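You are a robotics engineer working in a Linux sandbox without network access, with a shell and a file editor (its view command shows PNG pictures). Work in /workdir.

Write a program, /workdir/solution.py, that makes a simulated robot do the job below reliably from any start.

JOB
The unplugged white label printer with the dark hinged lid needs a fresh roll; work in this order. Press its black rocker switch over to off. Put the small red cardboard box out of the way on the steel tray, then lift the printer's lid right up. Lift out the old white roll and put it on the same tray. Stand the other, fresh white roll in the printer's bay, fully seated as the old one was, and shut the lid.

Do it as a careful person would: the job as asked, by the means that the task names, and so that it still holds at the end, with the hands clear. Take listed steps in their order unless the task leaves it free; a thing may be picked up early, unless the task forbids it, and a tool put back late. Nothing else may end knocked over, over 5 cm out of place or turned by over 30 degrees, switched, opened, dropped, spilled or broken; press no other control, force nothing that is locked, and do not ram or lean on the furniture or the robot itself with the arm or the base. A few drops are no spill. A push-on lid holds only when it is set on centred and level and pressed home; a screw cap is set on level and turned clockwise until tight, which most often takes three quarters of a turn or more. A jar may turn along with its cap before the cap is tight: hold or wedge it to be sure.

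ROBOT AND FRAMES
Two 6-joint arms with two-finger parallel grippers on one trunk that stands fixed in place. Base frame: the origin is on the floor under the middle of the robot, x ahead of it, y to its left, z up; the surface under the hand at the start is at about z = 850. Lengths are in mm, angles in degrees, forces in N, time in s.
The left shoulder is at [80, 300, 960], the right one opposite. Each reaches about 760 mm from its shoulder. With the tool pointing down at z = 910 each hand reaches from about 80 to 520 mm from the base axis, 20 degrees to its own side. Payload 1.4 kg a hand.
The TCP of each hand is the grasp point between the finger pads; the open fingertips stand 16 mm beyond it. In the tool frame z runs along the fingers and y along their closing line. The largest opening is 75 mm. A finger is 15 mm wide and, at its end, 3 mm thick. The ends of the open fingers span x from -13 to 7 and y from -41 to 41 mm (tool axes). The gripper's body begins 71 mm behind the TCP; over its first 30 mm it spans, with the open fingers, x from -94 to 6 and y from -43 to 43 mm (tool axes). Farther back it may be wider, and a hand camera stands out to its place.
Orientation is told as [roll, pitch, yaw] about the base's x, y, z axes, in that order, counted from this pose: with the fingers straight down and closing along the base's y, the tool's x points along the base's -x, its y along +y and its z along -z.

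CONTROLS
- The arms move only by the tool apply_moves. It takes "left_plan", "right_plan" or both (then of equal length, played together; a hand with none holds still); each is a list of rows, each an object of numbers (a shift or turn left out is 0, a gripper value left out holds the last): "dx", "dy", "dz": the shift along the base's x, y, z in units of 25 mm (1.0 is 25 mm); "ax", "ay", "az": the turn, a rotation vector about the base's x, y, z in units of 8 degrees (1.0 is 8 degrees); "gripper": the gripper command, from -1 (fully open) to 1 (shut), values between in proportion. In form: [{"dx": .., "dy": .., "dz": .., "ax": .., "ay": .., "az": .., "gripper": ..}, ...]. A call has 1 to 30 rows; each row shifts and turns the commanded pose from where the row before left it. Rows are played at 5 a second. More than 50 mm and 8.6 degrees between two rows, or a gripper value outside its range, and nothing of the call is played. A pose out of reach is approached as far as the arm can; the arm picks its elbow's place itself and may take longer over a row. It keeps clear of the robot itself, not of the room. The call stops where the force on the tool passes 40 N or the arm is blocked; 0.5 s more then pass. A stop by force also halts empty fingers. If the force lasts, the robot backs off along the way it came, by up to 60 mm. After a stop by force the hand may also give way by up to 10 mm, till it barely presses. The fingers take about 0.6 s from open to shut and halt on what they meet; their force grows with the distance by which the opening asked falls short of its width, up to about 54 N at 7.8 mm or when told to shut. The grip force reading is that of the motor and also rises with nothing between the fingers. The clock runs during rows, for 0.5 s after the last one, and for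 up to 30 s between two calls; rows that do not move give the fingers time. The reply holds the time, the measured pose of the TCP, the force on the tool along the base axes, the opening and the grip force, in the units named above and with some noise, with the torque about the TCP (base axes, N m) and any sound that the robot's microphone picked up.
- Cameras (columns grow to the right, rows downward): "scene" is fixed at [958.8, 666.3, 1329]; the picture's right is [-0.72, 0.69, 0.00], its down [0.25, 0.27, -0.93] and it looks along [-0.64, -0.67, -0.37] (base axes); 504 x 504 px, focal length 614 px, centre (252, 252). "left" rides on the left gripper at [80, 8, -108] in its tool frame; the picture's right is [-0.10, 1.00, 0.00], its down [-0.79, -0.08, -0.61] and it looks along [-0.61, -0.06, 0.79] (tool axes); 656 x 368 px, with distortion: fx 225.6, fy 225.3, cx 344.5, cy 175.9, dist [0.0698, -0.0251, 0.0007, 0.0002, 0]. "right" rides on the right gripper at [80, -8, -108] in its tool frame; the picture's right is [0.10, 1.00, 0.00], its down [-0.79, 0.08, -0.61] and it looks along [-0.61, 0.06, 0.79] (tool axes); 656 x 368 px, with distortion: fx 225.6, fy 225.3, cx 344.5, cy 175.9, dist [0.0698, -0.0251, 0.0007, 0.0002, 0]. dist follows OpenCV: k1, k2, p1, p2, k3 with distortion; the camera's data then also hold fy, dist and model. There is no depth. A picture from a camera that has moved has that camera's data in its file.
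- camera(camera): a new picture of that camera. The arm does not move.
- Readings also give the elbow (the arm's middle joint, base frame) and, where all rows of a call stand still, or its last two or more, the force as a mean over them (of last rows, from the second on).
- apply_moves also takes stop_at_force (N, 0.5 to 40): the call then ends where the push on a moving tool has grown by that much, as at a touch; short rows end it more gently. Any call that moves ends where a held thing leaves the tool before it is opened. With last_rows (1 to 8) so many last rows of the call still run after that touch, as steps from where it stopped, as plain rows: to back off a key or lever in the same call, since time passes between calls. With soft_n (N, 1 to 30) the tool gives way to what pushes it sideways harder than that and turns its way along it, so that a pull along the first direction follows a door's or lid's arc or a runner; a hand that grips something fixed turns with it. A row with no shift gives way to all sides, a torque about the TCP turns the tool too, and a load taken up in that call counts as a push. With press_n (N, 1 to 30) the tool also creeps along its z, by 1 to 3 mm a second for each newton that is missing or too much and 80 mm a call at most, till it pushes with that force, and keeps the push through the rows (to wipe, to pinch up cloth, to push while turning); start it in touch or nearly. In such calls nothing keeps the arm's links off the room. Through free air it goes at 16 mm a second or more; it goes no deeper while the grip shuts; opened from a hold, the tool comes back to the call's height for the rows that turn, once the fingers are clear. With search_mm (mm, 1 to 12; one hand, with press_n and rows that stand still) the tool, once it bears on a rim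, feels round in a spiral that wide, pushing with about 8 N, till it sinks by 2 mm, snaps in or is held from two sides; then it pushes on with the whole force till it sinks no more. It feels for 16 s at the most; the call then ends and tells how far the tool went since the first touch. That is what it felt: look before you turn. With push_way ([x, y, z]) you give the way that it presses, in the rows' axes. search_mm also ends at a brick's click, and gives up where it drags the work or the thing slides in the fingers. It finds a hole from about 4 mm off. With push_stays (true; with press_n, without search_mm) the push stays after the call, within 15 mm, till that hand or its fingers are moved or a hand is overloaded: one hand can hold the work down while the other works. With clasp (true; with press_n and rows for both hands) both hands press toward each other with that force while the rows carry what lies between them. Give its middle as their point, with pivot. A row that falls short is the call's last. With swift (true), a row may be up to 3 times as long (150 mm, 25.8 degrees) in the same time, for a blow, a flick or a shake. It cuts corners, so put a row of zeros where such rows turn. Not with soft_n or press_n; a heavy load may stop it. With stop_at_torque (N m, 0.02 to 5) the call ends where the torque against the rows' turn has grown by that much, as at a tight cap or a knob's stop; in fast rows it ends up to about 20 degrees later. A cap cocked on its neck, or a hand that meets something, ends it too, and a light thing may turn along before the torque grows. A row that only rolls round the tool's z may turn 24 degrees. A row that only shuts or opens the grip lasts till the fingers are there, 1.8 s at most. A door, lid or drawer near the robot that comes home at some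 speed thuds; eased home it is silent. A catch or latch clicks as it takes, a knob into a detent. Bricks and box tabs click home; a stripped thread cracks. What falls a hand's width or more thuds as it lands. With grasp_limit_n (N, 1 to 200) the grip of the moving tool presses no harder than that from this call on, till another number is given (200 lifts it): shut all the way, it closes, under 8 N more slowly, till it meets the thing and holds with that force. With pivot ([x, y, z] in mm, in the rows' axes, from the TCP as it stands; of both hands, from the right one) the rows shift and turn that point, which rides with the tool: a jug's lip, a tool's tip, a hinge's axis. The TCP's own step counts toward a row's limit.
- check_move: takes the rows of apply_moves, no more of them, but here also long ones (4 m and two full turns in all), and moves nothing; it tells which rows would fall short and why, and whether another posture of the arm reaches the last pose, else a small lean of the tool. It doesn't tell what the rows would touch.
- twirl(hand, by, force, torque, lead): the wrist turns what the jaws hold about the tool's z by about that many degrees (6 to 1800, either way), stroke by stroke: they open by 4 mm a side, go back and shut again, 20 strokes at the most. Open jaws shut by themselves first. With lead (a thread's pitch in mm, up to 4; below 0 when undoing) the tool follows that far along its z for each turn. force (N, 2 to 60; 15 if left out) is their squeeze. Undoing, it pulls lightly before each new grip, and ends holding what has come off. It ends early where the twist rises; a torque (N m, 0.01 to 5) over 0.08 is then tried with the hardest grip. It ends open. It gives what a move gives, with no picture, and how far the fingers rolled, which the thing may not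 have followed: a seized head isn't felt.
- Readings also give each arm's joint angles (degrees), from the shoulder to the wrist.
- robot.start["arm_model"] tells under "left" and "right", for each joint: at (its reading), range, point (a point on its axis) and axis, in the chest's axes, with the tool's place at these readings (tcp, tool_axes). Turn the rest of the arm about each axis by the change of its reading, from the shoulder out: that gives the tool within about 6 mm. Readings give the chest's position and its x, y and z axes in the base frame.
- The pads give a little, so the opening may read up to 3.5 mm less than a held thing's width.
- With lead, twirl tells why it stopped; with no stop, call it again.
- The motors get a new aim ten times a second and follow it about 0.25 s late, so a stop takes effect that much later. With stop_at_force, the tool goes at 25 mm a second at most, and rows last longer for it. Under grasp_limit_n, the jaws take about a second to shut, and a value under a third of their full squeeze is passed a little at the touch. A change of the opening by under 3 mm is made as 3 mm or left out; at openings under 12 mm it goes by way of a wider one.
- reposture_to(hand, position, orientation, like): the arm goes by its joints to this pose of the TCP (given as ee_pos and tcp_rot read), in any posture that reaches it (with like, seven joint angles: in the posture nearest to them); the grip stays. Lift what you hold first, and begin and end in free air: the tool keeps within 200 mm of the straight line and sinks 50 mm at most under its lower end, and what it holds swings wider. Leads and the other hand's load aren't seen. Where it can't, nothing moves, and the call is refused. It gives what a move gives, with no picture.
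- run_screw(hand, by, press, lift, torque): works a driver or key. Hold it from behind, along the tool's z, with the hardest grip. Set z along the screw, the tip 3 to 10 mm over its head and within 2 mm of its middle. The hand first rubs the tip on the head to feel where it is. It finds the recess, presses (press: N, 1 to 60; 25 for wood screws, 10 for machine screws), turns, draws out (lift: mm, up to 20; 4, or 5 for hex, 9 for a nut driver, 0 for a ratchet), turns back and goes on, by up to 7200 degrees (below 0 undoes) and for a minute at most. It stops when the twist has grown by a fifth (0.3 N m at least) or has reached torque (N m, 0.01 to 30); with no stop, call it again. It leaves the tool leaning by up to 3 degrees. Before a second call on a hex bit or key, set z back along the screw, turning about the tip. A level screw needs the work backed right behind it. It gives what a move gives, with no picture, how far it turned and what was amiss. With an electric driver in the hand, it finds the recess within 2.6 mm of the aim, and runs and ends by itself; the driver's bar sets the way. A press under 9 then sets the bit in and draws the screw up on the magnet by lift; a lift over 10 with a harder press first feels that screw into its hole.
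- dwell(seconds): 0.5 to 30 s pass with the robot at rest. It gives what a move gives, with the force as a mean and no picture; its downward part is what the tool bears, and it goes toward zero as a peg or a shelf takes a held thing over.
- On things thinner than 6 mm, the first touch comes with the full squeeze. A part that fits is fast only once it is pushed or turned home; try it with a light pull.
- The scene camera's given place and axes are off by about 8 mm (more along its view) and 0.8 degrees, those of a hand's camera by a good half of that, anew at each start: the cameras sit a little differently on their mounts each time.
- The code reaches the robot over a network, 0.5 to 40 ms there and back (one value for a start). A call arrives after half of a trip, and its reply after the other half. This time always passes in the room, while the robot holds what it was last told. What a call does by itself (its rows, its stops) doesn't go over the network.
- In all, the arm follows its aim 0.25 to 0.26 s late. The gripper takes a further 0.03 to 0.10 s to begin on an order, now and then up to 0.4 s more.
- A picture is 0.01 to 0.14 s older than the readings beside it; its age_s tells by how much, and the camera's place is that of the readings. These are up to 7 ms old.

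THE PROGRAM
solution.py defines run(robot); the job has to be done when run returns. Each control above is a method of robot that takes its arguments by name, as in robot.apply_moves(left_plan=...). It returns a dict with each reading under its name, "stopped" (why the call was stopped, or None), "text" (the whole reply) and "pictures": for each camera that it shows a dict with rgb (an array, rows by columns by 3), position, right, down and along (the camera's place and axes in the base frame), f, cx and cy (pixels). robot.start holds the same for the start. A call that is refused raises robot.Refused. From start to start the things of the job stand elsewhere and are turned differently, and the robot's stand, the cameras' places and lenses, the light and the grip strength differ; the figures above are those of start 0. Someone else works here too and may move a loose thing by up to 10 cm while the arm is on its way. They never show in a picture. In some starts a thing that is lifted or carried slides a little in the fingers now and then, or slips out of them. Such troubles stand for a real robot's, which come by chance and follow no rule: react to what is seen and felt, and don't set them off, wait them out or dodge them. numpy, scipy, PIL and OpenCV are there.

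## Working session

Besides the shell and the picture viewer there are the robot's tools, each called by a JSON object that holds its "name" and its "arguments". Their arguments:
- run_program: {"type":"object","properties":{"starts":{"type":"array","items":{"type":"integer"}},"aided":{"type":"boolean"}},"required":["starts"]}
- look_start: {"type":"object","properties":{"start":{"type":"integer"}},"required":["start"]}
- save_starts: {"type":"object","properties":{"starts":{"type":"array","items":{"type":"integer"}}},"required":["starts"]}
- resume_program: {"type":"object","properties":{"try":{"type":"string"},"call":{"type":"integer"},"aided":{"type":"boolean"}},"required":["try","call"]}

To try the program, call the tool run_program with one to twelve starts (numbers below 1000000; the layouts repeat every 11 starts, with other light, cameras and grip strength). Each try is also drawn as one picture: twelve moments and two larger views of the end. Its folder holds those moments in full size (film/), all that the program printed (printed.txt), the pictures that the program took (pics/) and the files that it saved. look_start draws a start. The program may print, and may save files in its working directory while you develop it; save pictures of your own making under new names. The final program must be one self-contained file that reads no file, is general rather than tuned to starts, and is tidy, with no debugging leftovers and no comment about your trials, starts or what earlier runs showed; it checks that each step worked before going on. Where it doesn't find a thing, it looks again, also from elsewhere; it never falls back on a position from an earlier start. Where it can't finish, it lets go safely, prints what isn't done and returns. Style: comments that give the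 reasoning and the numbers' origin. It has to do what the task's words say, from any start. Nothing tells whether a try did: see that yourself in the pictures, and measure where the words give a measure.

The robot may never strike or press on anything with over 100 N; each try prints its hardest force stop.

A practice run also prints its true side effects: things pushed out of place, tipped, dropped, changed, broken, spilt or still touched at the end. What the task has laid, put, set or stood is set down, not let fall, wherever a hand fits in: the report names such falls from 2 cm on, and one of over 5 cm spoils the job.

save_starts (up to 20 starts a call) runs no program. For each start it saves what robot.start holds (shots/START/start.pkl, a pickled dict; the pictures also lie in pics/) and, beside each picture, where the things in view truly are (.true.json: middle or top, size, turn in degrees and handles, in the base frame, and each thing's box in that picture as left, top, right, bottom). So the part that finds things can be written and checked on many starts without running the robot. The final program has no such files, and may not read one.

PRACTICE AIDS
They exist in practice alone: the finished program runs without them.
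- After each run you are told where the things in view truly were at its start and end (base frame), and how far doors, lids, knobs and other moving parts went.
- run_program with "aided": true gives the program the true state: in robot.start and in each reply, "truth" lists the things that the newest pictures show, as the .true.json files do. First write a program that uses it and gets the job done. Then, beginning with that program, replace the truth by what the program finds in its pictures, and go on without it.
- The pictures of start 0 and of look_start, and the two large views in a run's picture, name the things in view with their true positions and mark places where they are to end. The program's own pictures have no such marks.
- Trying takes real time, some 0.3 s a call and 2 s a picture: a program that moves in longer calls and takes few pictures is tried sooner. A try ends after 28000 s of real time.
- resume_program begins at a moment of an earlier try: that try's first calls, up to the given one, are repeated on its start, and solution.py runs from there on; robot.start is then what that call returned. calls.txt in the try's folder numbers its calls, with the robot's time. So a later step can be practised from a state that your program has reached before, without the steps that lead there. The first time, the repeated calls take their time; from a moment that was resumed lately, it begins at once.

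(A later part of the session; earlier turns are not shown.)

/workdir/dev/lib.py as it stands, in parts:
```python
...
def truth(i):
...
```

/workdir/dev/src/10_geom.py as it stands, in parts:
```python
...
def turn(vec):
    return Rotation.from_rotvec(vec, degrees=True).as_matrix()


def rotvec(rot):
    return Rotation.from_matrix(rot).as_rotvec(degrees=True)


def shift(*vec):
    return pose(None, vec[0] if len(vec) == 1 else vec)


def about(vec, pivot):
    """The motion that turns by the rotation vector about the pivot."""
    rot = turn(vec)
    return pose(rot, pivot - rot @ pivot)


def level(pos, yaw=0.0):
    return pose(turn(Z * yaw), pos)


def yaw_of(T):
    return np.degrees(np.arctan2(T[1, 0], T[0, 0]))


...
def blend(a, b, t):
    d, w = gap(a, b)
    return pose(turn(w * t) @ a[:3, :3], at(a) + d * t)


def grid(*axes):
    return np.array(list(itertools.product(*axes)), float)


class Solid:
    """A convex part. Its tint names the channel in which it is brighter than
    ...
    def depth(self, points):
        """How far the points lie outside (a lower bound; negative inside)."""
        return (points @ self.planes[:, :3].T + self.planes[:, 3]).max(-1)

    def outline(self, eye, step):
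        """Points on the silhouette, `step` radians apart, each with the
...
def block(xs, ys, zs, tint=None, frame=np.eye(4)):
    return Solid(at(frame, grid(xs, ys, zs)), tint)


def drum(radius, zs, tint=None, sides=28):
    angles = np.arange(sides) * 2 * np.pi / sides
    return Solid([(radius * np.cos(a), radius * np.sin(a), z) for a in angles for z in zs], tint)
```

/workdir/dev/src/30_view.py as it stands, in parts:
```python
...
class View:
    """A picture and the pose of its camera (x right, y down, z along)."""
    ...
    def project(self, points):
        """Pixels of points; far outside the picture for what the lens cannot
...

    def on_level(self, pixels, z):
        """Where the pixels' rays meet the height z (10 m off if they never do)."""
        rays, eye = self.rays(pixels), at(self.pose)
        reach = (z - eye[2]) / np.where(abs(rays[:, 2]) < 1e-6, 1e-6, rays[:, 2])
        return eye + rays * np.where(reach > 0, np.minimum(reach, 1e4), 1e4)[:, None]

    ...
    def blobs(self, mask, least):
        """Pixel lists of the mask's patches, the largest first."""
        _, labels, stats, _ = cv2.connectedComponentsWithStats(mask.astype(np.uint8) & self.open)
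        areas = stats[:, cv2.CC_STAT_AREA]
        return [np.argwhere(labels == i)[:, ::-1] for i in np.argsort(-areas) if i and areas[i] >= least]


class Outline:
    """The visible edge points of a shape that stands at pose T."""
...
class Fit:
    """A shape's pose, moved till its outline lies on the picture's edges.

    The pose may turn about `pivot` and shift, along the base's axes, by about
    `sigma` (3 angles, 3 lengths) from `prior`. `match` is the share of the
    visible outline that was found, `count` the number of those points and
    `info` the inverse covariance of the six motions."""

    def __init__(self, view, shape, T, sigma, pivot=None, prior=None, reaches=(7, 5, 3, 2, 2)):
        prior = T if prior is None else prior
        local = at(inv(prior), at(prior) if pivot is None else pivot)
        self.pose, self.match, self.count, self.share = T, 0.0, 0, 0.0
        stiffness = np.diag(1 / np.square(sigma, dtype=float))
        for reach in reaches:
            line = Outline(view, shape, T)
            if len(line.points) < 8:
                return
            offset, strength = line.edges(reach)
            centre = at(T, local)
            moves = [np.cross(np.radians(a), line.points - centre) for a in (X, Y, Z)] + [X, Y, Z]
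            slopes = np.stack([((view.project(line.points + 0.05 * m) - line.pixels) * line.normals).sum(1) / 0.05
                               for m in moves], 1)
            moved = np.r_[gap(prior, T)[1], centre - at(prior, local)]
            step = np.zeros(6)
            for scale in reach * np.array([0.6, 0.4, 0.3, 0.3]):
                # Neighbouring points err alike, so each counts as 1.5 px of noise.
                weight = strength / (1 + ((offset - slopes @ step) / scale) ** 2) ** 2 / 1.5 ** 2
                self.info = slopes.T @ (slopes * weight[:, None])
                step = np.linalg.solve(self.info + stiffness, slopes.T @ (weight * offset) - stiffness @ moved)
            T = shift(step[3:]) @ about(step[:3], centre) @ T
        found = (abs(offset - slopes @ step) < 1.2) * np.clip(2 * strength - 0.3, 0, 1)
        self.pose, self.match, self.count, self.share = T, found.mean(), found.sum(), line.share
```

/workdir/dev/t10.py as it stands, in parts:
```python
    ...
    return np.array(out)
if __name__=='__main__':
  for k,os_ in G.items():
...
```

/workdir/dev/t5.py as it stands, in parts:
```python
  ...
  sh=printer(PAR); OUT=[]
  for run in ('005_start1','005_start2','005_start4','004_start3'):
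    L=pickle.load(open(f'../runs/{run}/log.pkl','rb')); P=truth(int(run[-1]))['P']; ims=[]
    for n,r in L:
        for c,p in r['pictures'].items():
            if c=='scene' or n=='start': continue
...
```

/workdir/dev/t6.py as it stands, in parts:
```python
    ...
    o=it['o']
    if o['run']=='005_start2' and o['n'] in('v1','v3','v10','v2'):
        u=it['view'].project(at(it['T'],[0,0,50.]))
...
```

View /workdir/pics/m.png

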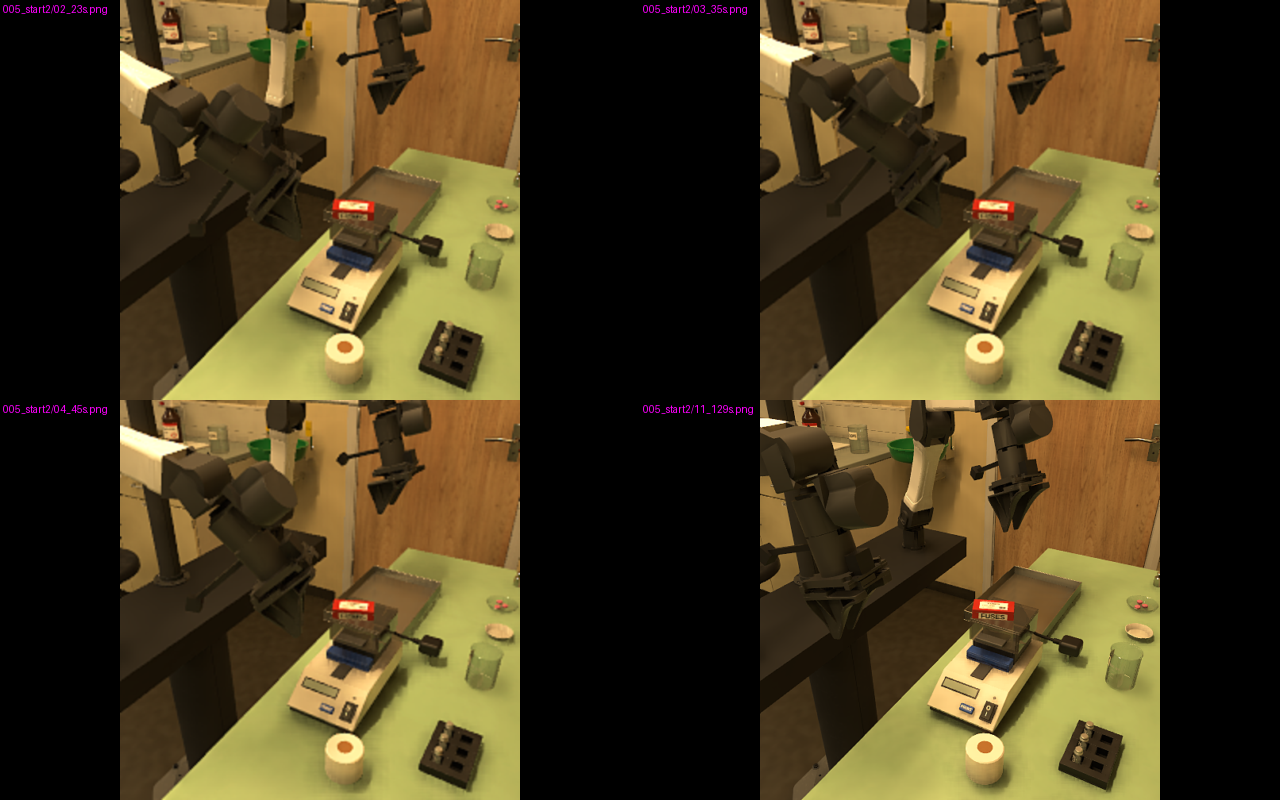

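```bash
cd /workdir/dev && cat > src/20_shapes.py <<'E'


# ---------------------------------------------------------------------------
# Shapes. The sizes are those of the things themselves, measured in pictures;
# each frame has its origin under the thing's middle, on what it stands on.
# ---------------------------------------------------------------------------
BENCH = 850.0

# The printer's nose points along its -y and the hinge lies at its +y end.
PANEL = pose(turn(X * 32.2), (0, -105, 20.6))   # the sloping front: y up the slope, z out of it
BAY = np.array([0, 55, 59.0])                   # middle of the bay's floor, 68 mm square
HINGE = np.array([0, 103, 82.0])
LID_TOP, LID_OPEN = 125.0, 100.0
BODY = Solid([(x, y, z) for x in (-60, 60)
              for y, z in ((-105, 17), (-105, 20.6), (-48.4, 56.2), (105, 56.2), (105, 17))], "white")
HEAD = block((-40, 40), (-7, 12.2), (56, 72.4), "blue")
WELL = block((-40, 40), (16, 95.5), (56, 80), "dark")
PRINT_KEY = block((-3.1, 20), (10.4, 21.7), (1.2, 4.9), "blue", PANEL)
SWITCH = Solid(at(PANEL, np.r_[grid((32.6, 53.2), (8.6, 39.8), (0, 0.5)), grid((35, 50), (12.4, 35), (6.5,))]), "dark")
PRINTER = [BODY, HEAD, WELL, PRINT_KEY, SWITCH,
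           block((-50.8, 14.9), (35.3, 53.3), (0, 0.8), "dark", PANEL),      # display
           block((-12.4, 12.4), (-45.7, -6), (56, 56.7), "dark")]            # label chute
CORD = block((-10, 125), (105, 180), (0, 70))                                # loop and plug, behind the hinge
LID = [block((-44, 44), (12.7, 101.3), (80, LID_TOP), "dark"),
       block((-24, 24), (-4.6, 13), (97, 101), "dark")]                      # its tab

BOX_SIZE = np.array([70, 35, 18.0])
BOX = [block((-35, 35), (-17.5, 17.5), (0, 18), "red")]

ROLL_RADIUS, ROLL_HEIGHT, CORE_RADIUS = 27.0, 46.0, 11.0
ROLL = [drum(ROLL_RADIUS, (0, ROLL_HEIGHT), "white"),
        drum(CORE_RADIUS, (ROLL_HEIGHT - 0.1, ROLL_HEIGHT + 0.1), "core", 16)]

TRAY_HALF, TRAY_FLOOR, TRAY_RIM = np.array([90, 130.0]), 5.0, 25.0
TRAY = [block((-90, 90), (-130, 130), (0, TRAY_RIM), "steel")]
TRAY_WALLS = ([block((s * 90, s * 87), (-130, 130), (0, TRAY_RIM)) for s in (1, -1)]
              + [block((-90, 90), (s * 130, s * 127), (0, TRAY_RIM)) for s in (1, -1)])


def swung(angle):
    """The lid's pose in the printer's frame."""
    return about(-X * angle, HINGE)


def plain(shape, T):
    """The shape at pose T as mere obstacles."""
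    return [Solid(at(T, part.corners)) for part in shape]


# A finger's cross-sections in the tool frame, from its tip back: z, the span
# in x, and the span in y counted outward from its pad.
FINGER = [(14, (-5, 6.7), (-0.4, 2.2)), (-14.4, (-27.4, 8.1), (-0.4, 6.2)),
          (-42, (-35, 8.1), (-1.1, 17.7)), (-68, (-80, 8.1), (-1.1, 22))]
TIP = FINGER[0][0]
OPEN = 75.0


def finger_sections(width, side):
    return [(grid(xs, ys, (z,)) + Y * width / 2) * (1, side, 1) for z, xs, ys in FINGER]


def gripper(width):
    """What the hand's own camera sees of it."""
    parts = [block((-94, 9), (-width / 2 - 33, width / 2 + 33), (-75, -40))]
    for side in (1, -1):
        tip, knee, root, _ = finger_sections(width, side)
        seam = np.r_[knee + Z, knee - Z]
        parts += [Solid(np.r_[tip, knee], "dark"), Solid(np.r_[knee, root], "dark"),
                  Solid(seam + 0.5 * np.sign(seam - seam.mean(0)))]
    return parts


def hand_points(width):
    """Points that cover the hand, each with the room it should be given: the
    fingertips are placed to 2 mm, the parts farther back less well."""
    points = []
    for side in (1, -1):
        sections = [np.r_[s, (s[:2] + s[2:]) / 2] for s in finger_sections(width, side)]
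        for a, b in zip(sections, sections[1:]):
            points += [a + (b - a) * t for t in (0, 0.25, 0.5, 0.75)]
    points = np.vstack(points)
    fingers = np.c_[points, np.interp(points[:, 2], (-60, TIP), (7, 1.5))]
    body = grid((-94, -60, -25, 6), (-43, 0, 43), (-71, -101), (9,))
    wrist = [(-44, 0, z, 50) for z in (-130, -166, -200)]
    camera = [(x, 0, -108, room) for x, room in ((25, 16), (45, 16), (62, 18), (80, 27))]
    return np.vstack([fingers, body, wrist, camera])
E
cat > src/40_arm.py <<'E'


# ---------------------------------------------------------------------------
# The arms.
# ---------------------------------------------------------------------------
# Link lengths as robot.start["arm_model"] gives them: the first axis, the
# shoulder 20 mm out from it, upper arm, forearm (cranked by 13.76 degrees),
# the wrist's link and the TCP as seen from the wrist's middle.
ROOT, SHOULDER, UPPER, FORE, CRANK, WRIST = np.array([60, 300, 960.0]), 20.0, 264.0, 252.25, 13.76, 74.18
TCP = np.array([44.0, 0, 166.1])
LOWEST, HIGHEST = np.array([-148, -88, 2, -88, 2, -118]), np.array([173, 118, 175, 88, 178, 118])
DOWN = np.diag([-1.0, 1, -1])


class Trouble(Exception):
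    """A step cannot be finished."""


def aimed(heading, tilt, roll=0.0):
    """The tool's axes when it leans from straight down toward a heading."""
    return turn(Z * heading) @ turn(-Y * tilt) @ DOWN @ turn(Z * roll)


def forward(side, q):
    steps = ((ROOT * (1, side, 1), -side * q[0] * Z), (SHOULDER * X, q[1] * Y), (UPPER * Z, (q[2] - CRANK) * Y),
             (FORE * Z, (q[3] + CRANK) * Y), (WRIST * Z, -side * (q[4] - 90) * X), (0 * Z, -side * q[5] * Z))
    T = np.eye(4)
    for (offset, _), rot in zip(steps, turn([vec for _, vec in steps])):
        T = T @ pose(rot, offset)
    return T @ shift(TCP)


def inverse(side, T):
    """Joint angles for poses (elbow up), and by how many mm each is in reach."""
    x, z = T[..., :3, 0], T[..., :3, 2]
    wrist = T[..., :3, 3] - T[..., :3, :3] @ TCP - ROOT * (1, side, 1)
    heading = np.arctan2(wrist[..., 1], wrist[..., 0])
    out = np.stack([np.cos(heading), np.sin(heading), 0 * heading], -1)
    lean = np.arcsin(np.clip((z * np.cross(Z, out)).sum(-1), -1, 1))
    pitch = np.arctan2((z * out).sum(-1), z[..., 2]) % (2 * np.pi)
    far = norm(wrist[..., :2], axis=-1) - SHOULDER - WRIST * np.sin(pitch)
    high = wrist[..., 2] - WRIST * np.cos(pitch)
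    span = np.hypot(far, high)
    bend = np.arccos(np.clip((span ** 2 - UPPER ** 2 - FORE ** 2) / (2 * UPPER * FORE), -1, 1))
    lift = np.arctan2(far, high) - np.arctan2(FORE * np.sin(bend), UPPER + FORE * np.cos(bend))
    elbow = bend + np.radians(CRANK)
    unrolled = out * np.cos(pitch)[..., None] - Z * np.sin(pitch)[..., None]
    roll = np.arctan2((np.cross(unrolled, x) * z).sum(-1), (unrolled * x).sum(-1))
    q = np.stack([-side * heading, lift, elbow, pitch - lift - elbow, np.pi / 2 + side * lean, -side * roll], -1)
    return np.degrees(q), UPPER + FORE - span


class Arm:
    """One arm, steered by its true pose.

    Each joint sticks until its aim leads it by about `band` degrees, and its
    load shifts that by `bias`. The lead is added to every aim, and both
    figures are learnt from how far the joint stops short in free air.
    `error` (six joint offsets, a turn and a shift of the stand) leads from the
    readings to the true pose; World keeps it up to date."""

    BACKLASH = 0.14   # the first joint's link trails its motor by this many degrees

    def __init__(self, robot, name):
        self.robot, self.name, self.side = robot, name, 1 if name == "left" else -1
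        self.error = np.zeros(12)
        self.motors, self.slack, self.travelled = None, 0.0, 0.0
        self.read(robot.start)
        self.sent, self.way = forward(self.side, self.q), np.zeros(6)
        self.bias, self.band = np.zeros(6), np.array([0.36, 0.57, 0.58, 0.45, 0.35, 0.3])
        self.doubt = np.tile(np.diag([0.5, 0.12]) ** 2, (6, 1, 1))
        self.mount = np.eye(4)

    def read(self, reply):
        motors = np.delete(reply[self.name + "_joint angles"], 2)   # the third reading is a dummy
        if self.motors is not None:
            self.slack = np.clip(self.slack + self.motors[0] - motors[0], -self.BACKLASH, self.BACKLASH)
            self.travelled += norm(motors - self.motors)
        self.motors, self.q = motors, motors + self.slack * np.eye(6)[0]
        self.width = reply[self.name + "_gripper_width"]
        self.force = np.array(reply[self.name + "_contact_force"])
        self.reply = reply

    def stand(self, error):
        return shift(error[9:]) @ about(error[6:9], ROOT * (1, self.side, 1))

    def pose_at(self, q, error=None):
        error = self.error if error is None else error
        return self.stand(error) @ forward(self.side, q + error[:6])

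    @property
    def pose(self):
        return self.pose_at(self.q)

    def joints(self, poses):
        return inverse(self.side, inv(self.stand(self.error)) @ poses)[0] - self.error[:6]

    def ease(self, poses):
        """1 for poses well within reach and joint ranges, below 0 for those
        too near the limits for the aim to lead (8 mm, 3 degrees)."""
        q, spare = inverse(self.side, inv(self.stand(self.error)) @ poses)
        play = np.minimum(q - self.error[:6] - LOWEST, HIGHEST - q + self.error[:6]).min(-1)
        return np.minimum(np.minimum((spare - 8) / 25, (play - 3) / 10), 1)

    def send(self, rows, **options):
        """Plays rows; tells whether they ran to their end."""
        for first in range(0, len(rows), 30):
            self.read(self.robot.apply_moves(**{self.name + "_plan": rows[first:first + 30]}, **options))
            if self.reply["stopped"]:
                self.sent, self.way = forward(self.side, self.q), np.zeros(6)
                self.doubt[:, 0, 0] += 0.7 ** 2
                return False
        return True

    def play(self, path, width=None, free=True, **options):
        """Runs through joint angles, one row each."""
        rows, last = [], self.q
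        for q in path:
            self.way = np.clip(self.way + (q - last) / 0.04, -1, 1)
            aim = forward(self.side, q + self.bias + self.band * self.way)
            d, w = gap(self.sent, aim)
            parts = int(max(norm(d) / 48, norm(w) / 8.4)) + 1   # a row's limits
            row = dict(zip(("dx", "dy", "dz", "ax", "ay", "az"), map(float, np.r_[d / 25, w / 8] / parts)))
            rows += [row if width is None else {**row, "gripper": float(1 - 2 * width / OPEN)}] * parts
            self.sent, last = aim, q
        start = self.q
        done = self.send(rows + [{"dx": 0.0}], **options)
        if done and free:
            self.learn(last - self.q, abs(last - start))
        return done

    def learn(self, short, moved):
        """A Kalman step for the bias and band of each joint that was driven."""
        self.doubt[:, 0, 0] += 0.05 ** 2 + 0.03 ** 2 * moved
        for j in np.flatnonzero(abs(self.way) == 1):
            h = np.array([1, self.way[j]])
            gain = self.doubt[j] @ h / (h @ self.doubt[j] @ h + 0.07 ** 2)
            self.bias[j] = np.clip(self.bias[j] + gain[0] * short[j], -3, 3)
            self.band[j] = np.clip(self.band[j] + gain[1] * short[j], 0.1, 1.1)
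            self.doubt[j] -= np.outer(gain, h @ self.doubt[j])

    def line(self, goal, step=12.0, **options):
        """Goes straight to a pose, `step` mm a row at most."""
        start = self.pose
        d, w = gap(start, goal)
        path = [blend(start, goal, t) for t in pacing(max(norm(d), 4 * norm(w)), step)]
        return self.play(self.joints(np.array(path)), **options)

    def settle(self, goal, within=1.2):
        """Takes out what is left of the way to a pose in free air."""
        for _ in range(4):
            if norm(gap(self.pose, goal)[0]) < within:
                break
            self.line(goal, 6)
        return norm(gap(self.pose, goal)[0])

    def grip(self, width, **options):
        return self.send([{"gripper": float(1 - 2 * width / OPEN)}], **options)


def pacing(length, step):
    """Shares of a way for rows that start and end gently."""
    rows = int(np.ceil(length / step * np.pi / 2)) or 1
    return (1 - np.cos(np.pi * np.arange(1, rows + 1) / rows)) / 2
E
python3 - <<'E'
import re
p='/workdir/dev/src/30_view.py'; s=open(p).read()
s=s.replace('''    The pose may turn about `pivot` and shift, along the base's axes, by about
    `sigma` (3 angles, 3 lengths) from `prior`. `match` is the share of the
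    visible outline that was found, `count` the number of those points and
    `info` the inverse covariance of the six motions."""''','''    The pose may turn about `pivot` and shift, along the base's axes, by about
    `sigma` (3 angles, 3 lengths; or their covariance) from `prior`; `moved` is
    what it did. `match` is the share of the visible outline that was found,
    `count` the number of those points and `info` the picture's inverse
    covariance for the six motions."""''')
s=s.replace('''        stiffness = np.diag(1 / np.square(sigma, dtype=float))
''','''        stiffness = inv(sigma if np.ndim(sigma) == 2 else np.diag(np.square(sigma, dtype=float)))
''')
s=s.replace('''found.mean(), found.sum(), line.share
''','''found.mean(), found.sum(), line.share
        self.moved = moved + step
''')
s=s.replace('''    def on_level(self''','''    def cover(self, solids):
        """Masks what the solids hide, with 2 pixels to spare."""
        for solid in solids:
            rim = solid.outline(at(self.pose), 0.03)[:, :3]
            pixels = self.project(np.r_[rim, solid.corners])
            hull = cv2.convexHull(np.rint(pixels).astype(np.int32))
            cv2.fillConvexPoly(self.open, hull, 0)
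            cv2.polylines(self.open, [hull], True, 0, 4)

    def on_level(self''')
open(p,'w').write(s)
E
cat > src/50_world.py <<'E'


# ---------------------------------------------------------------------------
# The world: where the printer is and where the cameras truly are.
# ---------------------------------------------------------------------------
def search(view, shape, poses, motions, blur, sigma, best=2):
    """Fits a shape from the best few of many rough guesses (each pose after
    each motion) and returns the best fit, or None."""
    guesses = []
    for T in poses:
        line = Outline(view, shape, T, 6)
        if len(line.points) > 6:
            scores = line.scores(motions, blur) * min(1, 0.5 + line.share)
            guesses.append((scores.max(), motions[scores.argmax()] @ T))
    guesses.sort(key=lambda guess: -guess[0])
    return max((Fit(view, shape, T, sigma) for _, T in guesses[:best]), key=lambda fit: fit.match, default=None)


def slides(reach, step):
    span = np.arange(-reach, reach + 0.1, step)
    return np.array([shift(d) for d in grid(span, span, (0,))])


class World:
    """A Kalman filter over the printer's place (x, y, yaw), the scene camera's
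    error and both arms' errors. Every picture that shows the printer tells
    where its camera is relative to it, and so where the fingers are."""

    # How far an arm's joints (degrees) and stand (degrees, mm) may be off.
    ARM_DOUBT = np.array([0.7, 1.3, 1.3, 1.9, 1.5, 2.2, 0.3, 0.8, 0.3, 5, 3, 2.5])

    def __init__(self, robot, arms):
        self.robot, self.arms = robot, arms
        self.state = np.zeros(33)
        self.slots = {"scene": slice(3, 9), "left": slice(9, 21), "right": slice(21, 33)}
        self.cov = np.diag(np.r_[30, 30, 10, [0.7] * 3, [5] * 3, self.ARM_DOUBT, self.ARM_DOUBT] ** 2)
        self.known, self.lid = False, 0.0
        self.things = {}   # name: (shape, pose) of the loose things, as last seen or left
        for arm in arms:
            arm.error = self.state[self.slots[arm.name]]
            self.find_mount(arm, View(robot.start["pictures"][arm.name]))

    def find_mount(self, arm, view):
        """The camera may sit a centimetre off its given place on the hand; the
        outline of the open fingers in its picture tells where it is."""
        view.pose = inv(forward(arm.side, arm.motors)) @ view.given
        shape, span = gripper(min(arm.width, OPEN)), np.arange(-13.5, 14, 1.5)
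        shifts = np.array([shift(d) for d in grid(span, span, span)])
        rough = shifts[Outline(view, shape, np.eye(4)).scores(shifts, 2).argmax()]
        fit = Fit(view, shape, rough, [0.3] * 3 + [4] * 3, at(view.pose), np.eye(4))
        arm.mount = inv(fit.pose) @ view.pose if fit.match > 0.6 else view.pose

    def printer_at(self, state):
        return level((state[0], state[1], BENCH), state[2])

    @property
    def printer(self):
        return self.printer_at(self.state)

    def solids(self, *without):
        """The loose things as obstacles."""
        return [part for name, (shape, T) in self.things.items() if name not in without for part in plain(shape, T)]

    def look(self, arm=None):
        """A new picture from a hand's camera or the scene's, with its true pose."""
        name = arm.name if arm else "scene"
        view, slot = View(self.robot.camera(camera=name)["pictures"][name]), self.slots[name]
        if arm:
            # The errors drift with the posture: 0.15 degrees over 50 of travel.
            self.cov[slot, slot] += np.diag(np.r_[[0.15] * 6, [0] * 3, [0.4] * 3] ** 2) * (arm.travelled / 50 + 0.05)
            arm.travelled, view.pose = 0.0, arm.mount
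            view.cover(gripper(arm.width))
            view.place = lambda state, q=arm.q: arm.pose_at(q, state[slot]) @ arm.mount
        else:
            view.place = lambda state: shift(state[slot][3:]) @ about(state[slot][:3], at(view.given)) @ view.given
        view.pose, view.others = view.place(self.state), self.solids("tray")
        view.anchored = (self.known and self.register(view)) or (self.find_printer(view) and self.register(view))
        view.others = []
        return view

    def printer_shape(self):
        return PRINTER + plain(LID, swung(self.lid))

    def register(self, view):
        """Updates the filter from the printer's outline in a picture."""
        P, eye, shape = self.printer, at(view.pose), self.printer_shape()
        slopes = np.zeros((6, len(self.state)))
        for i, nudge in enumerate(np.eye(len(self.state)) * 0.01):
            motion = view.pose @ inv(view.place(self.state + nudge)) @ self.printer_at(self.state + nudge) @ inv(P)
            slopes[:, i] = np.r_[rotvec(motion[:3, :3]), at(motion, eye) - eye] / 0.01
        spread = slopes @ self.cov @ slopes.T + np.diag([0.05] * 3 + [0.3] * 3) ** 2
        line = Outline(view, shape, P, 7)
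        if len(line.points) < 15:
            return False
        reach = np.clip(3 * np.sqrt(np.diag(spread)[:3].max()), 1.5, 8)
        span = np.linspace(-reach, reach, 15)
        turns = np.array([about(w, eye) for w in grid(span, span, span[::2] + 0) @ view.pose[:3, :3].T])
        fits = [Fit(view, shape, T, spread, eye, P) for T in (P, turns[line.scores(turns, 2.5).argmax()] @ P)]
        fit = max(fits, key=lambda fit: fit.match)
        view.match = fit.match
        if fit.match < 0.65 or fit.count < 30 or fit.moved @ inv(spread) @ fit.moved > 60:
            return False
        gain = self.cov @ slopes.T @ inv(spread)
        self.state += gain @ fit.moved
        self.cov -= gain @ (spread - inv(fit.info + inv(spread))) @ gain.T
        view.pose, self.known = view.place(self.state), True
        return True

    def find_printer(self, view):
        """Looks for the printer anywhere in a picture, by its blue print head."""
        red, green, blue = view.rgb.transpose(2, 0, 1)
        head, fits = HEAD.corners.mean(0), []
        for blob in view.blobs((blue > 1.1 * red + 4) & (blue > 0.92 * green) & (blue > 30), 12)[:4]:
            spot = view.on_level([blob.mean(0)], BENCH + head[2])[0]
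            if 250 < spot[0] < 800 and abs(spot[1]) < 550:
                poses = [level(spot, yaw) @ shift(-head) for yaw in range(0, 360, 10)]
                fits.append(search(view, self.printer_shape(), poses, slides(24, 4), 3, [2.5, 2.5, 8, 15, 15, 8], 3))
        fit = max(filter(None, fits), key=lambda fit: fit.match * min(fit.count, 90), default=None)
        if fit is None or fit.match < 0.72 or fit.count < 70:
            return False
        self.state[:3] = *at(fit.pose)[:2], yaw_of(fit.pose)
        self.cov[:3], self.cov[:, :3] = 0, 0
        self.cov[:3, :3] = np.diag([25, 25, 6.0]) ** 2
        view.rough = fit.pose
        return True
E
cat > fake.py <<'E'
from lib import *
class Fake:
    def __init__(s,start): s.start=start; s.cur=start
    def camera(s,camera): return s.cur
def replay(run):
    L=pickle.load(open(f'../runs/{run}/log.pkl','rb')); R=Fake(L[0][1]); arms={n:Arm(R,n) for n in('left','right')}; W=World(R,list(arms.values()))
    return L,R,arms,W
if __name__=='__main__':
  import time
  for run in ('005_start1','005_start2','005_start4','004_start3'):
    L,R,arms,W=replay(run); print(run,at(truth(int(run[-1]))['P']),[at(a.mount) for a in arms.values()])
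    for n,r in L:
        for c in r['pictures']:
            if n=='start' and c!='scene': continue
            a=arms.get(c); R.cur=r; t=time.time()
            if a: a.read(r); before=inv(W.printer)@a.pose
            v=W.look(a)
            print(' ',n,c,v.anchored,round(getattr(v,'match',-1),2),W.state[:3],*(gap(before,inv(W.printer)@a.pose) if a else ''),round(time.time()-t,2))
E
python3 fake.py | head -80
```

```text
005_start1 [470. -90. 850.] [array([  79.6,    7.7, -112. ]), array([  77.9,   -7.7, -112.6])]
  start scene True 0.84 [469.9 -88.5  -0.2] 0.98
  up right True 0.96 [470.7 -87.8   0. ] [-5.9 -0.6  2.7] [ 0.9  0.2 -3.6] 0.25
  lup left True 0.84 [470.6 -88.4  -0.1] [5.1 2.6 3.2] [ 0.1 -1.8  2.2] 0.19
  scene scene True 0.86 [470.8 -88.8  -0.1] 0.25
  v0 right True 0.98 [470.9 -88.4  -0.2] [-0.5  0.2 -0.6] [-0.1  0.1  0. ] 0.26
  v1 right True 0.96 [471.2 -88.7  -0.1] [ 0.4  0.4 -0.6] [-0.1 -0.  -0. ] 0.21
  v2 right True 0.98 [471.5 -88.7  -0.1] [ 1.  -1.1 -0.8] [-0.1 -0.  -0.1] 0.18
  v3 right True 0.91 [472.1 -88.6  -0.1] [-1.1  2.5 -0.2] [ 0.2 -0.   0.2] 0.18
  v4 right True 0.96 [472.  -88.4  -0.1] [-1.1  0.5 -1. ] [-0.   0.2  0.2] 0.16
  v5 right True 0.96 [472.3 -88.2  -0.2] [-0.1 -1.   0.9] [-0.1 -0.2 -0.1] 0.16
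  v6 right True 0.98 [472.1 -88.3  -0.2] [ 0.5 -0.9 -0.7] [-0.1  0.  -0.1] 0.16
  v7 right True 0.95 [472.  -88.4  -0.2] [-0.5  0.3 -1.2] [-0.1  0.1  0. ] 0.17
  v8 right True 0.98 [471.9 -88.3  -0.2] [-0.   2.   1.1] [ 0.2 -0.2  0.3] 0.15
  v9 right True 0.9 [472.  -88.2  -0.2] [-0.7  0.  -0.3] [-0.1  0.   0. ] 0.14
  v10 right True 0.94 [471.9 -88.2  -0.2] [ 0.2 -0.4  0.3] [-0. -0. -0.] 0.16
  v11 right True 0.95 [471.9 -88.3  -0.2] [-0.   0.1  0.1] [ 0. -0.  0.] 0.15
  v12 right True 0.97 [472.1 -88.2  -0.2] [ 0.6 -2.  -0.8] [-0.2  0.  -0.3] 0.15
  v13 right True 0.98 [472.  -88.3  -0.2] [0.2 1.3 1. ] [ 0.2 -0.2  0.2] 0.14
  l0 left True 0.87 [473.  -89.2  -0.1] [-4.3 -3.3 -3. ] [-0.2  0.4  0. ] 0.13
  l1 left True 0.81 [473.2 -89.2  -0.1] [-1.3  0.6  0.3] [ 0.  -0.   0.2] 0.13
  l2 left True 0.79 [474.  -89.7  -0.1] [-2.  -0.8  0.2] [-0.  -0.2 -0.1] 0.13
  l3 left True 0.92 [474.8 -90.   -0.2] [-2.6 -0.8  0.6] [ 0.1 -0.1 -0.1] 0.15
  l4 left True 0.88 [474.9 -90.   -0.2] [1.  1.8 0.1] [ 0.1 -0.1  0.3] 0.14
  l5 left True 0.91 [475.1 -90.1  -0.2] [-1.9 -0.4  0.7] [-0.1 -0.1 -0.2] 0.13
  l6 left True 0.86 [475.6 -90.3  -0.3] [ 2.3  2.  -1.2] [ 0.1 -0.2  0.4] 0.12
  l7 left True 0.82 [475.7 -90.3  -0.3] [ 0.1 -0.9  0.6] [-0.1 -0.1 -0.1] 0.13
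005_start2 [ 520. -140.  850.] [array([  82.1,    5.1, -110.5]), array([  87.3,  -10.8, -102.8])]
  start scene True 0.98 [ 531.6 -140.1   -0.2] 0.7
  up right True 0.97 [ 530.7 -140.    -0.2] [ 6.4 -1.1  4.7] [-0.3 -1.9 -0. ] 0.14
  lup left True 0.8 [ 528.4 -140.3   -0.1] [13.8  2.3  4.2] [ 0.2 -2.5  1.2] 0.11
  scene scene True 1.0 [ 528.3 -140.3   -0.1] 0.16
  v0 right True 0.97 [ 528.2 -140.8    0. ] [ 0.5 -1.2 -1.3] [-0.1 -0.   0. ] 0.16
  v1 right True 0.91 [ 528.8 -141.2    0.1] [ 0.2  0.5 -1.2] [-0.1  0.  -0.1] 0.19
  v2 right True 0.98 [ 528.2 -141.3    0.1] [ 1.5 -1.  -0.1] [-0.  -0.1 -0.1] 0.2
  v3 right True 0.91 [ 528.  -141.5    0.1] [-1.5  1.9 -1.3] [0.1 0.3 0.2] 0.21
  v4 right True 0.97 [ 528.4 -141.5    0.1] [-0.3  0.7  0.6] [ 0.  -0.1  0.1] 0.17
  v5 right True 0.97 [ 528.7 -141.2    0.1] [-0.7 -0.4  0.2] [-0. -0.  0.] 0.18
  v6 right True 0.92 [ 528.6 -141.3    0.1] [ 0.  -1.  -0.1] [-0.  -0.  -0.2] 0.17
  v7 right True 0.95 [ 528.5 -141.4    0.1] [-0.3  0.3 -0.3] [-0.  0. -0.] 0.16
  v8 right True 0.97 [ 528.4 -141.3    0.1] [-0.1  1.9  0.2] [ 0.1 -0.   0.3] 0.15
  v9 right True 0.88 [ 528.4 -141.3    0.1] [-0.1  0.1 -0.2] [-0.2 -0.  -0. ] 0.14
  v10 right True 0.94 [ 528.4 -141.3    0.1] [-0.5  0.2 -0.7] [-0.1  0.1  0.1] 0.16
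  v11 right True 0.95 [ 528.5 -141.3    0.1] [ 0.1 -0.3  0.6] [ 0.  -0.1 -0.1] 0.16
  v12 right True 0.98 [ 528.7 -141.3    0.1] [ 0.1 -2.  -0.4] [-0.1  0.  -0.3] 0.16
  v13 right True 0.98 [ 528.6 -141.3    0.1] [0.4 1.2 1.1] [ 0.2 -0.2  0.2] 0.15
  l0 left True 0.83 [ 529.4 -141.6    0.1] [-2.5 -2.6 -1.9] [-0.2  0.1  0.1] 0.12
  l1 left True 0.81 [ 529.5 -141.6    0.1] [-0.1  0.7 -0.4] [0.1 0.  0.1] 0.13
  l2 left True 0.81 [ 530.  -141.9    0.1] [-1.7 -1.1  0.1] [ 0.  -0.1 -0.2] 0.14
  l3 left True 0.94 [ 529.2 -141.2    0.1] [ 0.1 -2.9  5.9] [-0.7 -0.5 -0.1] 0.15
  l4 left True 0.82 [ 528.9 -141.1    0.1] [ 0.5  2.5 -3.1] [0.4 0.2 0.2] 0.14
  l5 left True 0.92 [ 529.2 -141.2    0.1] [-1.6  0.5 -1.5] [ 0.4  0.2 -0.2] 0.14
  l6 left True 0.85 [ 529.7 -141.5    0.1] [ 3.   2.6 -1. ] [ 0.1 -0.4  0.4] 0.11
  l7 left True 0.8 [ 529.9 -141.5    0. ] [-0.4 -1.3  0.5] [-0.2 -0.1 -0.2] 0.12
005_start4 [ 520. -140.  850.] [array([  74.3,    6.1, -108.6]), array([  84.7,   -8.4, -106.6])]
  start scene True 0.95 [ 504.3 -126.3   -0.1] 0.61
  up right True 0.96 [ 508.7 -130.4    0.1] [-18.   11.5   2.8] [ 1.7  0.9 -2.2] 0.15
  lup left True 0.83 [ 509.  -130.8    0.1] [-4.5  0.9 -0.6] [-0.3  0.9  1.3] 0.11
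  scene scene True 0.96 [ 508.6 -130.6    0. ] 0.16
  v0 right True 0.98 [ 508.4 -132.2    0.2] [-0.5 -0.4 -0.1] [-0.2 -0.3 -0.3] 0.15
  v1 right True 0.97 [ 509.6 -133.3    0.3] [-0.6  0.8 -1.1] [-0.2 -0.2 -0.2] 0.18
  v2 right True 0.99 [ 510.7 -133.5    0.3] [ 0.5 -0.5 -2.1] [-0.2 -0.1  0. ] 0.2
  v3 right True 0.91 [ 511.2 -133.3    0.3] [-1.7  2.9  0.2] [ 0.3 -0.   0.2] 0.2
  v4 right True 0.97 [ 511.7 -133.3    0.3] [-0.   0.6  0.8] [ 0.1 -0.1  0.1] 0.2
  v5 right True 0.97 [ 512.1 -133.     0.3] [-0.3 -1.7  0.9] [-0.1 -0.1 -0.2] 0.17
  v6 right True 0.98 [ 511.9 -133.6    0.3] [-0.1 -0.7  0.5] [-0.1 -0.1 -0.3] 0.18
  v7 right True 0.94 [ 511.8 -133.7    0.3] [-1.1  1.6 -1.5] [-0.1  0.2  0.3] 0.18
  v8 right True 0.95 [ 511.7 -133.6    0.3] [0.6 1.8 1.3] [ 0.2 -0.2  0.2] 0.16
  v9 right True 0.92 [ 512.2 -133.3    0.3] [-1.3  1.2 -2.1] [-0.1  0.3  0.1] 0.18
  v10 right True 0.93 [ 512.2 -133.2    0.3] [ 0.1 -0.9 -0.5] [-0.1  0.  -0.1] 0.18
  v11 right True 0.95 [ 512.2 -133.2    0.3] [0.4 0.3 1. ] [ 0.1 -0.2 -0.1] 0.16
  v12 right True 0.96 [ 512.4 -133.2    0.3] [-0.1 -2.2 -0.4] [-0.3 -0.1 -0.2] 0.16
  v13 right True 0.98 [ 512.3 -133.3    0.3] [0.3 1.2 0.8] [ 0.2 -0.2  0.1] 0.16
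  l0 left True 0.85 [ 513.1 -136.1    0.3] [-6.   6.9 -1.8] [-0.2  1.2  0.4] 0.13
  l1 left True 0.9 [ 512.8 -136.4    0.4] [-0.4  1.5 -0.5] [-0.   0.1 -0.1] 0.17
  l2 left True 0.83 [ 513.  -136.6    0.4] [-1.8 -0.3  1.1] [ 0.1 -0.1 -0.2] 0.18
  l3 left True 0.9 [ 513.  -136.7    0.4] [-0.9 -0.3  0.8] [-0.1 -0.1 -0.1] 0.15
  l4 left True 0.86 [ 513.  -136.7    0.4] [0.4 0.5 0.5] [-0.1 -0.   0.1] 0.14
  l5 left True 0.89 [ 513.1 -136.8    0.4] [-0.2  1.  -0.6] [0.2 0.  0. ] 0.13
  l6 left True 0.86 [ 513.4 -136.9    0.4] [ 1.5  1.3 -0.7] [ 0.1 -0.2  0.2] 0.12
```

```bash
cd /workdir/dev && python3 - <<'E'
p='src/50_world.py'; s=open(p).read()
s=s.replace("[0.7] * 3, [5] * 3,","[0.8] * 3, [8] * 3,").replace("span[::2] + 0","span[::2]").replace("        view.rough = fit.pose\n","")
s=s.replace('''    def look(self, arm=None):''','''    def obstacles(self, *without):
        fixed = plain([BODY, HEAD, WELL, PRINT_KEY, SWITCH, CORD], self.printer)
        lid = [] if "lid" in without else plain(LID, self.printer @ swung(self.lid))
        return fixed + lid + self.solids(*without)

    def look(self, arm=None):''')
open(p,'w').write(s)
p='src/20_shapes.py'; s=open(p).read()
s=s.replace("body = grid((-94, -60, -25, 6), (-43, 0, 43), (-71, -101), (9,))","body = grid(np.linspace(-94, 6, 6), np.linspace(-43, 43, 5), (-71, -101), (10,))")
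open(p,'w').write(s)
E
cat > src/60_plan.py <<'E'


# ---------------------------------------------------------------------------
# Ways through the room.
# ---------------------------------------------------------------------------
def room(poses, points, solids):
    """For each pose, the least clearance (mm) that the points (x, y, z, room
    due) have beyond their due, to the bench and the solids."""
    spots = np.einsum("...ij,mj->...mi", poses[..., :3, :3], points[:, :3]) + poses[..., None, :3, 3]
    clear = spots[..., 2] - BENCH
    for solid in solids:
        clear = np.minimum(clear, solid.depth(spots))
    return (clear - points[:, 3]).min(-1)


def legs(arm, poses, step):
    """Joint angles, one per row, that lead from the present pose through the others."""
    stops, path = [arm.q, *arm.joints(np.array(poses))], []
    for a, b in zip(stops, stops[1:]):
        d, w = gap(arm.pose_at(a), arm.pose_at(b))
        path += [a + (b - a) * t for t in pacing(max(norm(d), 4 * norm(w), 4 * abs(b - a).max()), step)]
    return path


def travel(arm, goal, points, solids, step=32.0, **options):
    """Goes to a pose by the shortest of some ways (direct, or over points that
    lie higher and nearer to the robot) that keeps clear of the solids."""
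    start = arm.pose
    ways = [[]]
    for up, back in grid((0, 25, 50, 90, 140), (0, 40, 90, 150)):
        away = shift(-back, 0, up)
        ways += [[away @ blend(start, goal, t)] for t in (0, 0.5, 1)]
        top = max(at(start)[2], at(goal)[2]) + up
        ways.append([shift(-back, 0, top - at(T)[2]) @ T for T in (start, goal)])
    ways.sort(key=lambda way: norm(np.diff([at(T) for T in (start, *way, goal)], axis=0), axis=1).sum() + 20 * len(way))
    # Near its ends the way cannot have more room than they have.
    ends = room(np.array([start, goal]), points, solids)
    for way in ways:
        if way and arm.ease(np.array(way)).min() < 0:
            continue
        poses = np.array([arm.pose_at(q) for q in legs(arm, [*way, goal], 14)])
        wanted = np.full(len(poses), 14.0)
        for T, clear in zip((start, goal), ends):
            wanted = np.minimum(wanted, clear - 1.5 + 0.15 * norm(poses[:, :3, 3] - at(T), axis=1))
        if (room(poses, points, solids) >= wanted).all():
            return arm.play(legs(arm, [*way, goal], step), **options)
    raise Trouble(f"the {arm.name} hand finds no clear way")
E
cat > dbg.py <<'E'


import pickle
np.set_printoptions(precision=1,suppress=True,linewidth=200)
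LOG=[]
def keep(name,view,W,arm=None,truth=None):
    LOG.append(dict(name=name,pic=view.pic,pose=view.pose,open=view.open,P=W.printer,lid=W.lid,anchored=view.anchored,hand=arm and arm.name,tool=arm and arm.pose,width=arm and arm.width,truth=truth))
def save(): pickle.dump(LOG,open('log.pkl','wb'))
_vi=View.__init__
def _init(self,p): _vi(self,p); self.pic=p
View.__init__=_init
E
cat > e3.py <<'E'
def run(robot):
    try: exp(robot)
    finally: save()
def exp(robot):
    L,R=Arm(robot,'left'),Arm(robot,'right'); W=World(robot,[L,R]); TR={}
    cam=robot.camera
    def camera(camera):
        r=cam(camera=camera)
        for t in r.get('truth',[]):
            n=t['name']
            if n=='label roll': n='old' if t['centre'][1]>at(W.printer)[1]-50 else 'fresh'
            TR[n]=t
        return r
    W.robot=type('C',(),{'camera':staticmethod(camera)})
    def look(a,name):
        b=a and inv(W.printer)@a.pose; v=W.look(a); keep(name,v,W,a,dict(TR))
        print('look',name,v.anchored,round(getattr(v,'match',-1),2),gap(b,inv(W.printer)@a.pose)[0] if a else '',TR.get('label printer power switch',{}).get('now'),TR.get('label printer lid',{}).get('now')); return v
    def rep(a,name,goal):
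        t=a.reply['text'].split('\n'); extra=[l for l in t if not l.startswith(('left_','right_','chest','time'))]
        print(name,'err',gap(goal,a.pose)[0],'F',a.force,'w',a.width,a.reply[a.name+'_finger_force'],a.reply['stopped'],extra)
    home=lambda a:pose(aimed(0,15),(350,300*a.side,1030))
    for a in(L,R): a.line(shift(0,0,60)@a.pose,25); a.line(home(a),30); rep(a,'home',home(a))
    look(None,'scene'); look(R,'homeR'); look(L,'homeL')
    def true(n):
        t=TR[n]; c=np.array(TR['label printer lid']['centre'])-[0,53,109] if not hasattr(W,'c') else W.c; W.c=c
        return W.printer@shift(-c)@level((*t['centre'][:2],t['foot_top_z'][0]),t['yaw'])
    W.things['box']=(BOX,true('spare parts box')); W.things['fresh']=(ROLL,true('fresh')); W.things['tray']=(TRAY_WALLS,true('steel tray'))
    # switch
    def press(h): 
        F=W.printer@PANEL
        return pose(aimed(50,35,-35),at(F,(42.5,32,h)))@shift(0,0,-TIP)
    print('ease',R.ease(press(5)),room(press(15),hand_points(0),W.obstacles()),press(0)[:3,:3])
    travel(R,press(70),hand_points(0),W.obstacles(),width=0); rep(R,'hover',press(70)); look(R,'sw70')
    R.line(press(25)); rep(R,'near',press(25)); look(R,'sw25'); print(R.settle(press(18))); look(R,'sw18'); print(R.settle(press(15),.8),R.bias,R.band)
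    h=15
    for h in (10,7,5,3,1,-1,-3,-5):
        R.play(R.joints(np.array([press(h+1),press(h)])),free=h>9); rep(R,f'h{h}',press(h)); print('  at',at(inv(W.printer@PANEL)@R.pose,(0,0,TIP)))
        if h in(5,1,-1,-3,-5): look(R,f'p{h}')
        if TR['label printer power switch']['now']<-6: break
    R.line(press(20)); look(R,'sw20b'); R.line(press(70)); look(R,'sw70b')
    # side views of the tab
    for i,(az,t,ro,d) in enumerate([(20,80,-85,(-75,-25,104)),(45,75,-85,(-60,-60,110)),(10,60,0,(-110,-10,130))]):
        T=W.printer@pose(aimed(az,t,ro),d); print('ease',R.ease(T),room(T,hand_points(40),W.obstacles()))
        travel(R,T,hand_points(40),W.obstacles(),width=40); rep(R,'tab',T); look(R,f'tab{i}')
    travel(R,home(R),hand_points(40),W.obstacles())
E
cat > mk.sh <<'E'
#!/bin/bash
cd /workdir/dev; cat src/*.py "$@" > ../solution.py
E
chmod +x mk.sh; ./mk.sh dbg.py e3.py; python3 -c "
exec(open('/workdir/solution.py').read())
print(aimed(50,35,-35),aimed(50,35,35),aimed(20,80,-85))"
```

```text
[[ 0.  -0.9  0.4]
 [-0.9  0.2  0.4]
 [-0.5 -0.3 -0.8]] [[-0.9 -0.3  0.4]
 [-0.1  0.9  0.4]
 [-0.5  0.3 -0.8]] [[ 0.3 -0.2  0.9]
 [-0.9  0.   0.3]
 [-0.1 -1.  -0.2]]
```

```bash
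cd /workdir/dev && sed -i 's/aimed(50,35,-35)/aimed(50,35,35)/; s/,-85,/,85,/g' e3.py && ./mk.sh dbg.py e3.py
```

```text
(no output)
```

{"name": "run_program", "arguments": {"starts": [3], "aided": true}}

```text
start 3: the program ran to its end; ended at 47 s after 34 calls; force stops 0; side effects: none; picture: runs/006_start3/film.png
truly, at the start (base frame, mm): label printer power switch middle [562.0, -177.0, 888.0], turned to 7.0 degrees (shut -7.0, open 7.0); spare parts box middle [530.0, -28.0, 984.0], turned -41.0 degrees; steel tray middle [509.0, 250.0, 862.0], turned 153.0 degrees; label printer lid middle [520.0, -37.0, 959.0], turned to -0.0 degrees (shut 0.0, open 100.0); label roll middle [557.0, -283.0, 873.0], turned -164.0 degrees; label roll bay top [520.0, -35.0, 909.0], turned 0.0 degrees; label printer print key middle [528.0, -183.0, 882.0], slid to -0.0 (shut 0.0, open 3.0); label printer middle [520.0, -90.0, 890.0], turned 0.0 degrees; label printer cord middle [544.0, 59.0, 888.0]; green-capped vial middle [706.0, -294.0, 869.0], turned -105.0 degrees; tablet dish middle [705.0, 330.0, 857.0], turned -90.0 degrees; label drawer middle [674.0, -290.0, 721.0], slid to 0.0 (shut 0.0, open 458.0); vial drawer middle [674.0, 270.0, 721.0], slid to 0.0 (shut 0.0, open 458.0); red vial rack middle [720.0, -350.0, 858.0], turned -90.0 degrees; label printer plug middle [620.0, 60.0, 872.0], turned -89.0 degrees; crimp-top vial middle [706.0, -178.0, 869.0], turned -90.0 degrees
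truly, at the end (base frame, mm): label printer power switch middle [562.0, -177.0, 888.0], turned to -7.0 degrees (shut -7.0, open 7.0); spare parts box middle [530.0, -28.0, 984.0], turned -41.0 degrees; steel tray middle [509.0, 250.0, 862.0], turned 153.0 degrees; label printer lid middle [520.0, -37.0, 959.0], turned to -0.0 degrees (shut 0.0, open 100.0); label roll middle [557.0, -283.0, 873.0], turned -164.0 degrees; label roll bay top [520.0, -35.0, 909.0], turned 0.0 degrees; label printer print key middle [528.0, -183.0, 882.0], slid to -0.0 (shut 0.0, open 3.0); label printer middle [520.0, -90.0, 890.0], turned 0.0 degrees; label printer cord middle [544.0, 59.0, 888.0]; green-capped vial middle [706.0, -294.0, 869.0], turned -105.0 degrees; green-capped vial middle [706.0, -322.0, 869.0], turned -81.0 degrees; green-capped vial middle [706.0, -350.0, 869.0], turned -94.0 degrees; green-capped vial middle [706.0, -378.0, 869.0], turned -99.0 degrees; label printer plug middle [620.0, 60.0, 872.0], turned -89.0 degrees; yellow-capped vial middle [706.0, -406.0, 869.0], turned -86.0 degrees; crimp-top vial middle [706.0, -178.0, 869.0], turned -90.0 degrees
truly, parts that move: label printer power switch turns from -7 (shut) to 7 (open) degrees: 7 at the start, -7 to 7 on the way, -7 at the end; label printer lid turns from 0 (shut) to 100 (open) degrees: -0 at the start, -0 to -0 on the way, -0 at the end; label printer print key slides from 0 (shut) to 3 (open) mm: -0 at the start, -0 to -0 on the way, -0 at the end; label drawer slides from 0 (shut) to 458 (open) mm: 0 at the start, 0 to 0 on the way, 0 at the end; vial drawer slides from 0 (shut) to 458 (open) mm: 0 at the start, 0 to 0 on the way, 0 at the end
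home err [-3.4 -1.5  0.5] F [2.4 1.4 0.6] w 74.9 0.1 None ["left joints allow a turn about the tool's z of: [120.0, -120.0]"]
home err [-1.8  1.6 -1.1] F [ 3.2 -1.2  1.8] w 74.9 0.0 None ["right joints allow a turn about the tool's z of: [120.0, -120.0]"]
look scene True 0.97  7.0 -0.0
look homeR True 0.96 [-13.9  -1.3  -1.9] 7.0 -0.0
look homeL True 0.82 [ 0.5  2.4 -2.6] 7.0 -0.0
ease 1.0 4.415967196726797 [[-0.9 -0.3  0.4]
 [-0.1  0.9  0.4]
 [-0.5  0.3 -0.8]]
hover err [ 2.7 -2.   3.7] F [-6.   0.7 -2.5] w 0.0 43.7 None ["right joints allow a turn about the tool's z of: [120.0, -110.0]"]
look sw70 True 0.93 [ 4.  -4.3  0.2] 7.0 -0.0
near err [-1.1  0.2 -5.4] F [ 7.3  0.1 -0.2] w 0.0 43.9 None ["right joints allow a turn about the tool's z of: [120.0, -120.0]"]
look sw25 True 0.86 [ 0.3  0.2 -1.1] 7.0 -0.0
0.5800888978087446
look sw18 True 0.88 [0.2 0.5 0.6] 7.0 -0.0
0.37419995551419716 [ 0.  -0.2  0.3  0.4 -0.   0.1] [0.4 0.7 0.3 0.5 0.3 0.2]
h10 err [ 0.8 -1.   2.6] F [ 3.3 -0.3  2.7] w 0.0 44.0 None ["right joints allow a turn about the tool's z of: [120.0, -120.0]", 'heard: click']
  at [43.3 32.6 12.8]
h7 err [ 1.2 -2.7  5.2] F [ 4.5 -1.7  6.2] w 0.0 43.6 None ["right joints allow a turn about the tool's z of: [120.0, -120.0]"]
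  at [43.8 32.5 12.9]
h5 err [ 1.1 -3.7  6.5] F [ 4.1 -2.8  6.2] w 0.0 43.5 None ["right joints allow a turn about the tool's z of: [120.0, -120.0]"]
  at [43.7 32.4 12.5]
look p5 True 0.87 [ 0.1 -0.3  0.5] -7.0 -0.0
look sw20b True 0.86 [-0.3  0.5 -0.8] -7.0 -0.0
look sw70b True 0.92 [0.1 0.3 1.2] -7.0 -0.0
ease 1.0 20.90251166640711
tab err [ 0.3  0.7 -1. ] F [ 1.  -0.5  2.6] w 40.2 0.1 None ["right joints allow a turn about the tool's z of: [30.0, -200.0]"]
look tab0 True 0.93 [-2.  2. -2.] -7.0 -0.0
ease 1.0 26.7505331344488
tab err [ 1.4 -1.2 -1.9] F [-2.1  0.8 -0.4] w 40.2 0.1 None ["right joints allow a turn about the tool's z of: [40.0, -190.0]"]
look tab1 True 0.95 [ 0.9 -0.9  0.3] -7.0 -0.0
ease 1.0 46.24125266445128
tab err [-1.5  0.2  2.1] F [ 0.6 -0.3 -3.1] w 40.2 0.1 None ["right joints allow a turn about the tool's z of: [100.0, -140.0]"]
look tab2 True 0.91 [-0.8 -0.5 -1.7] -7.0 -0.0
```

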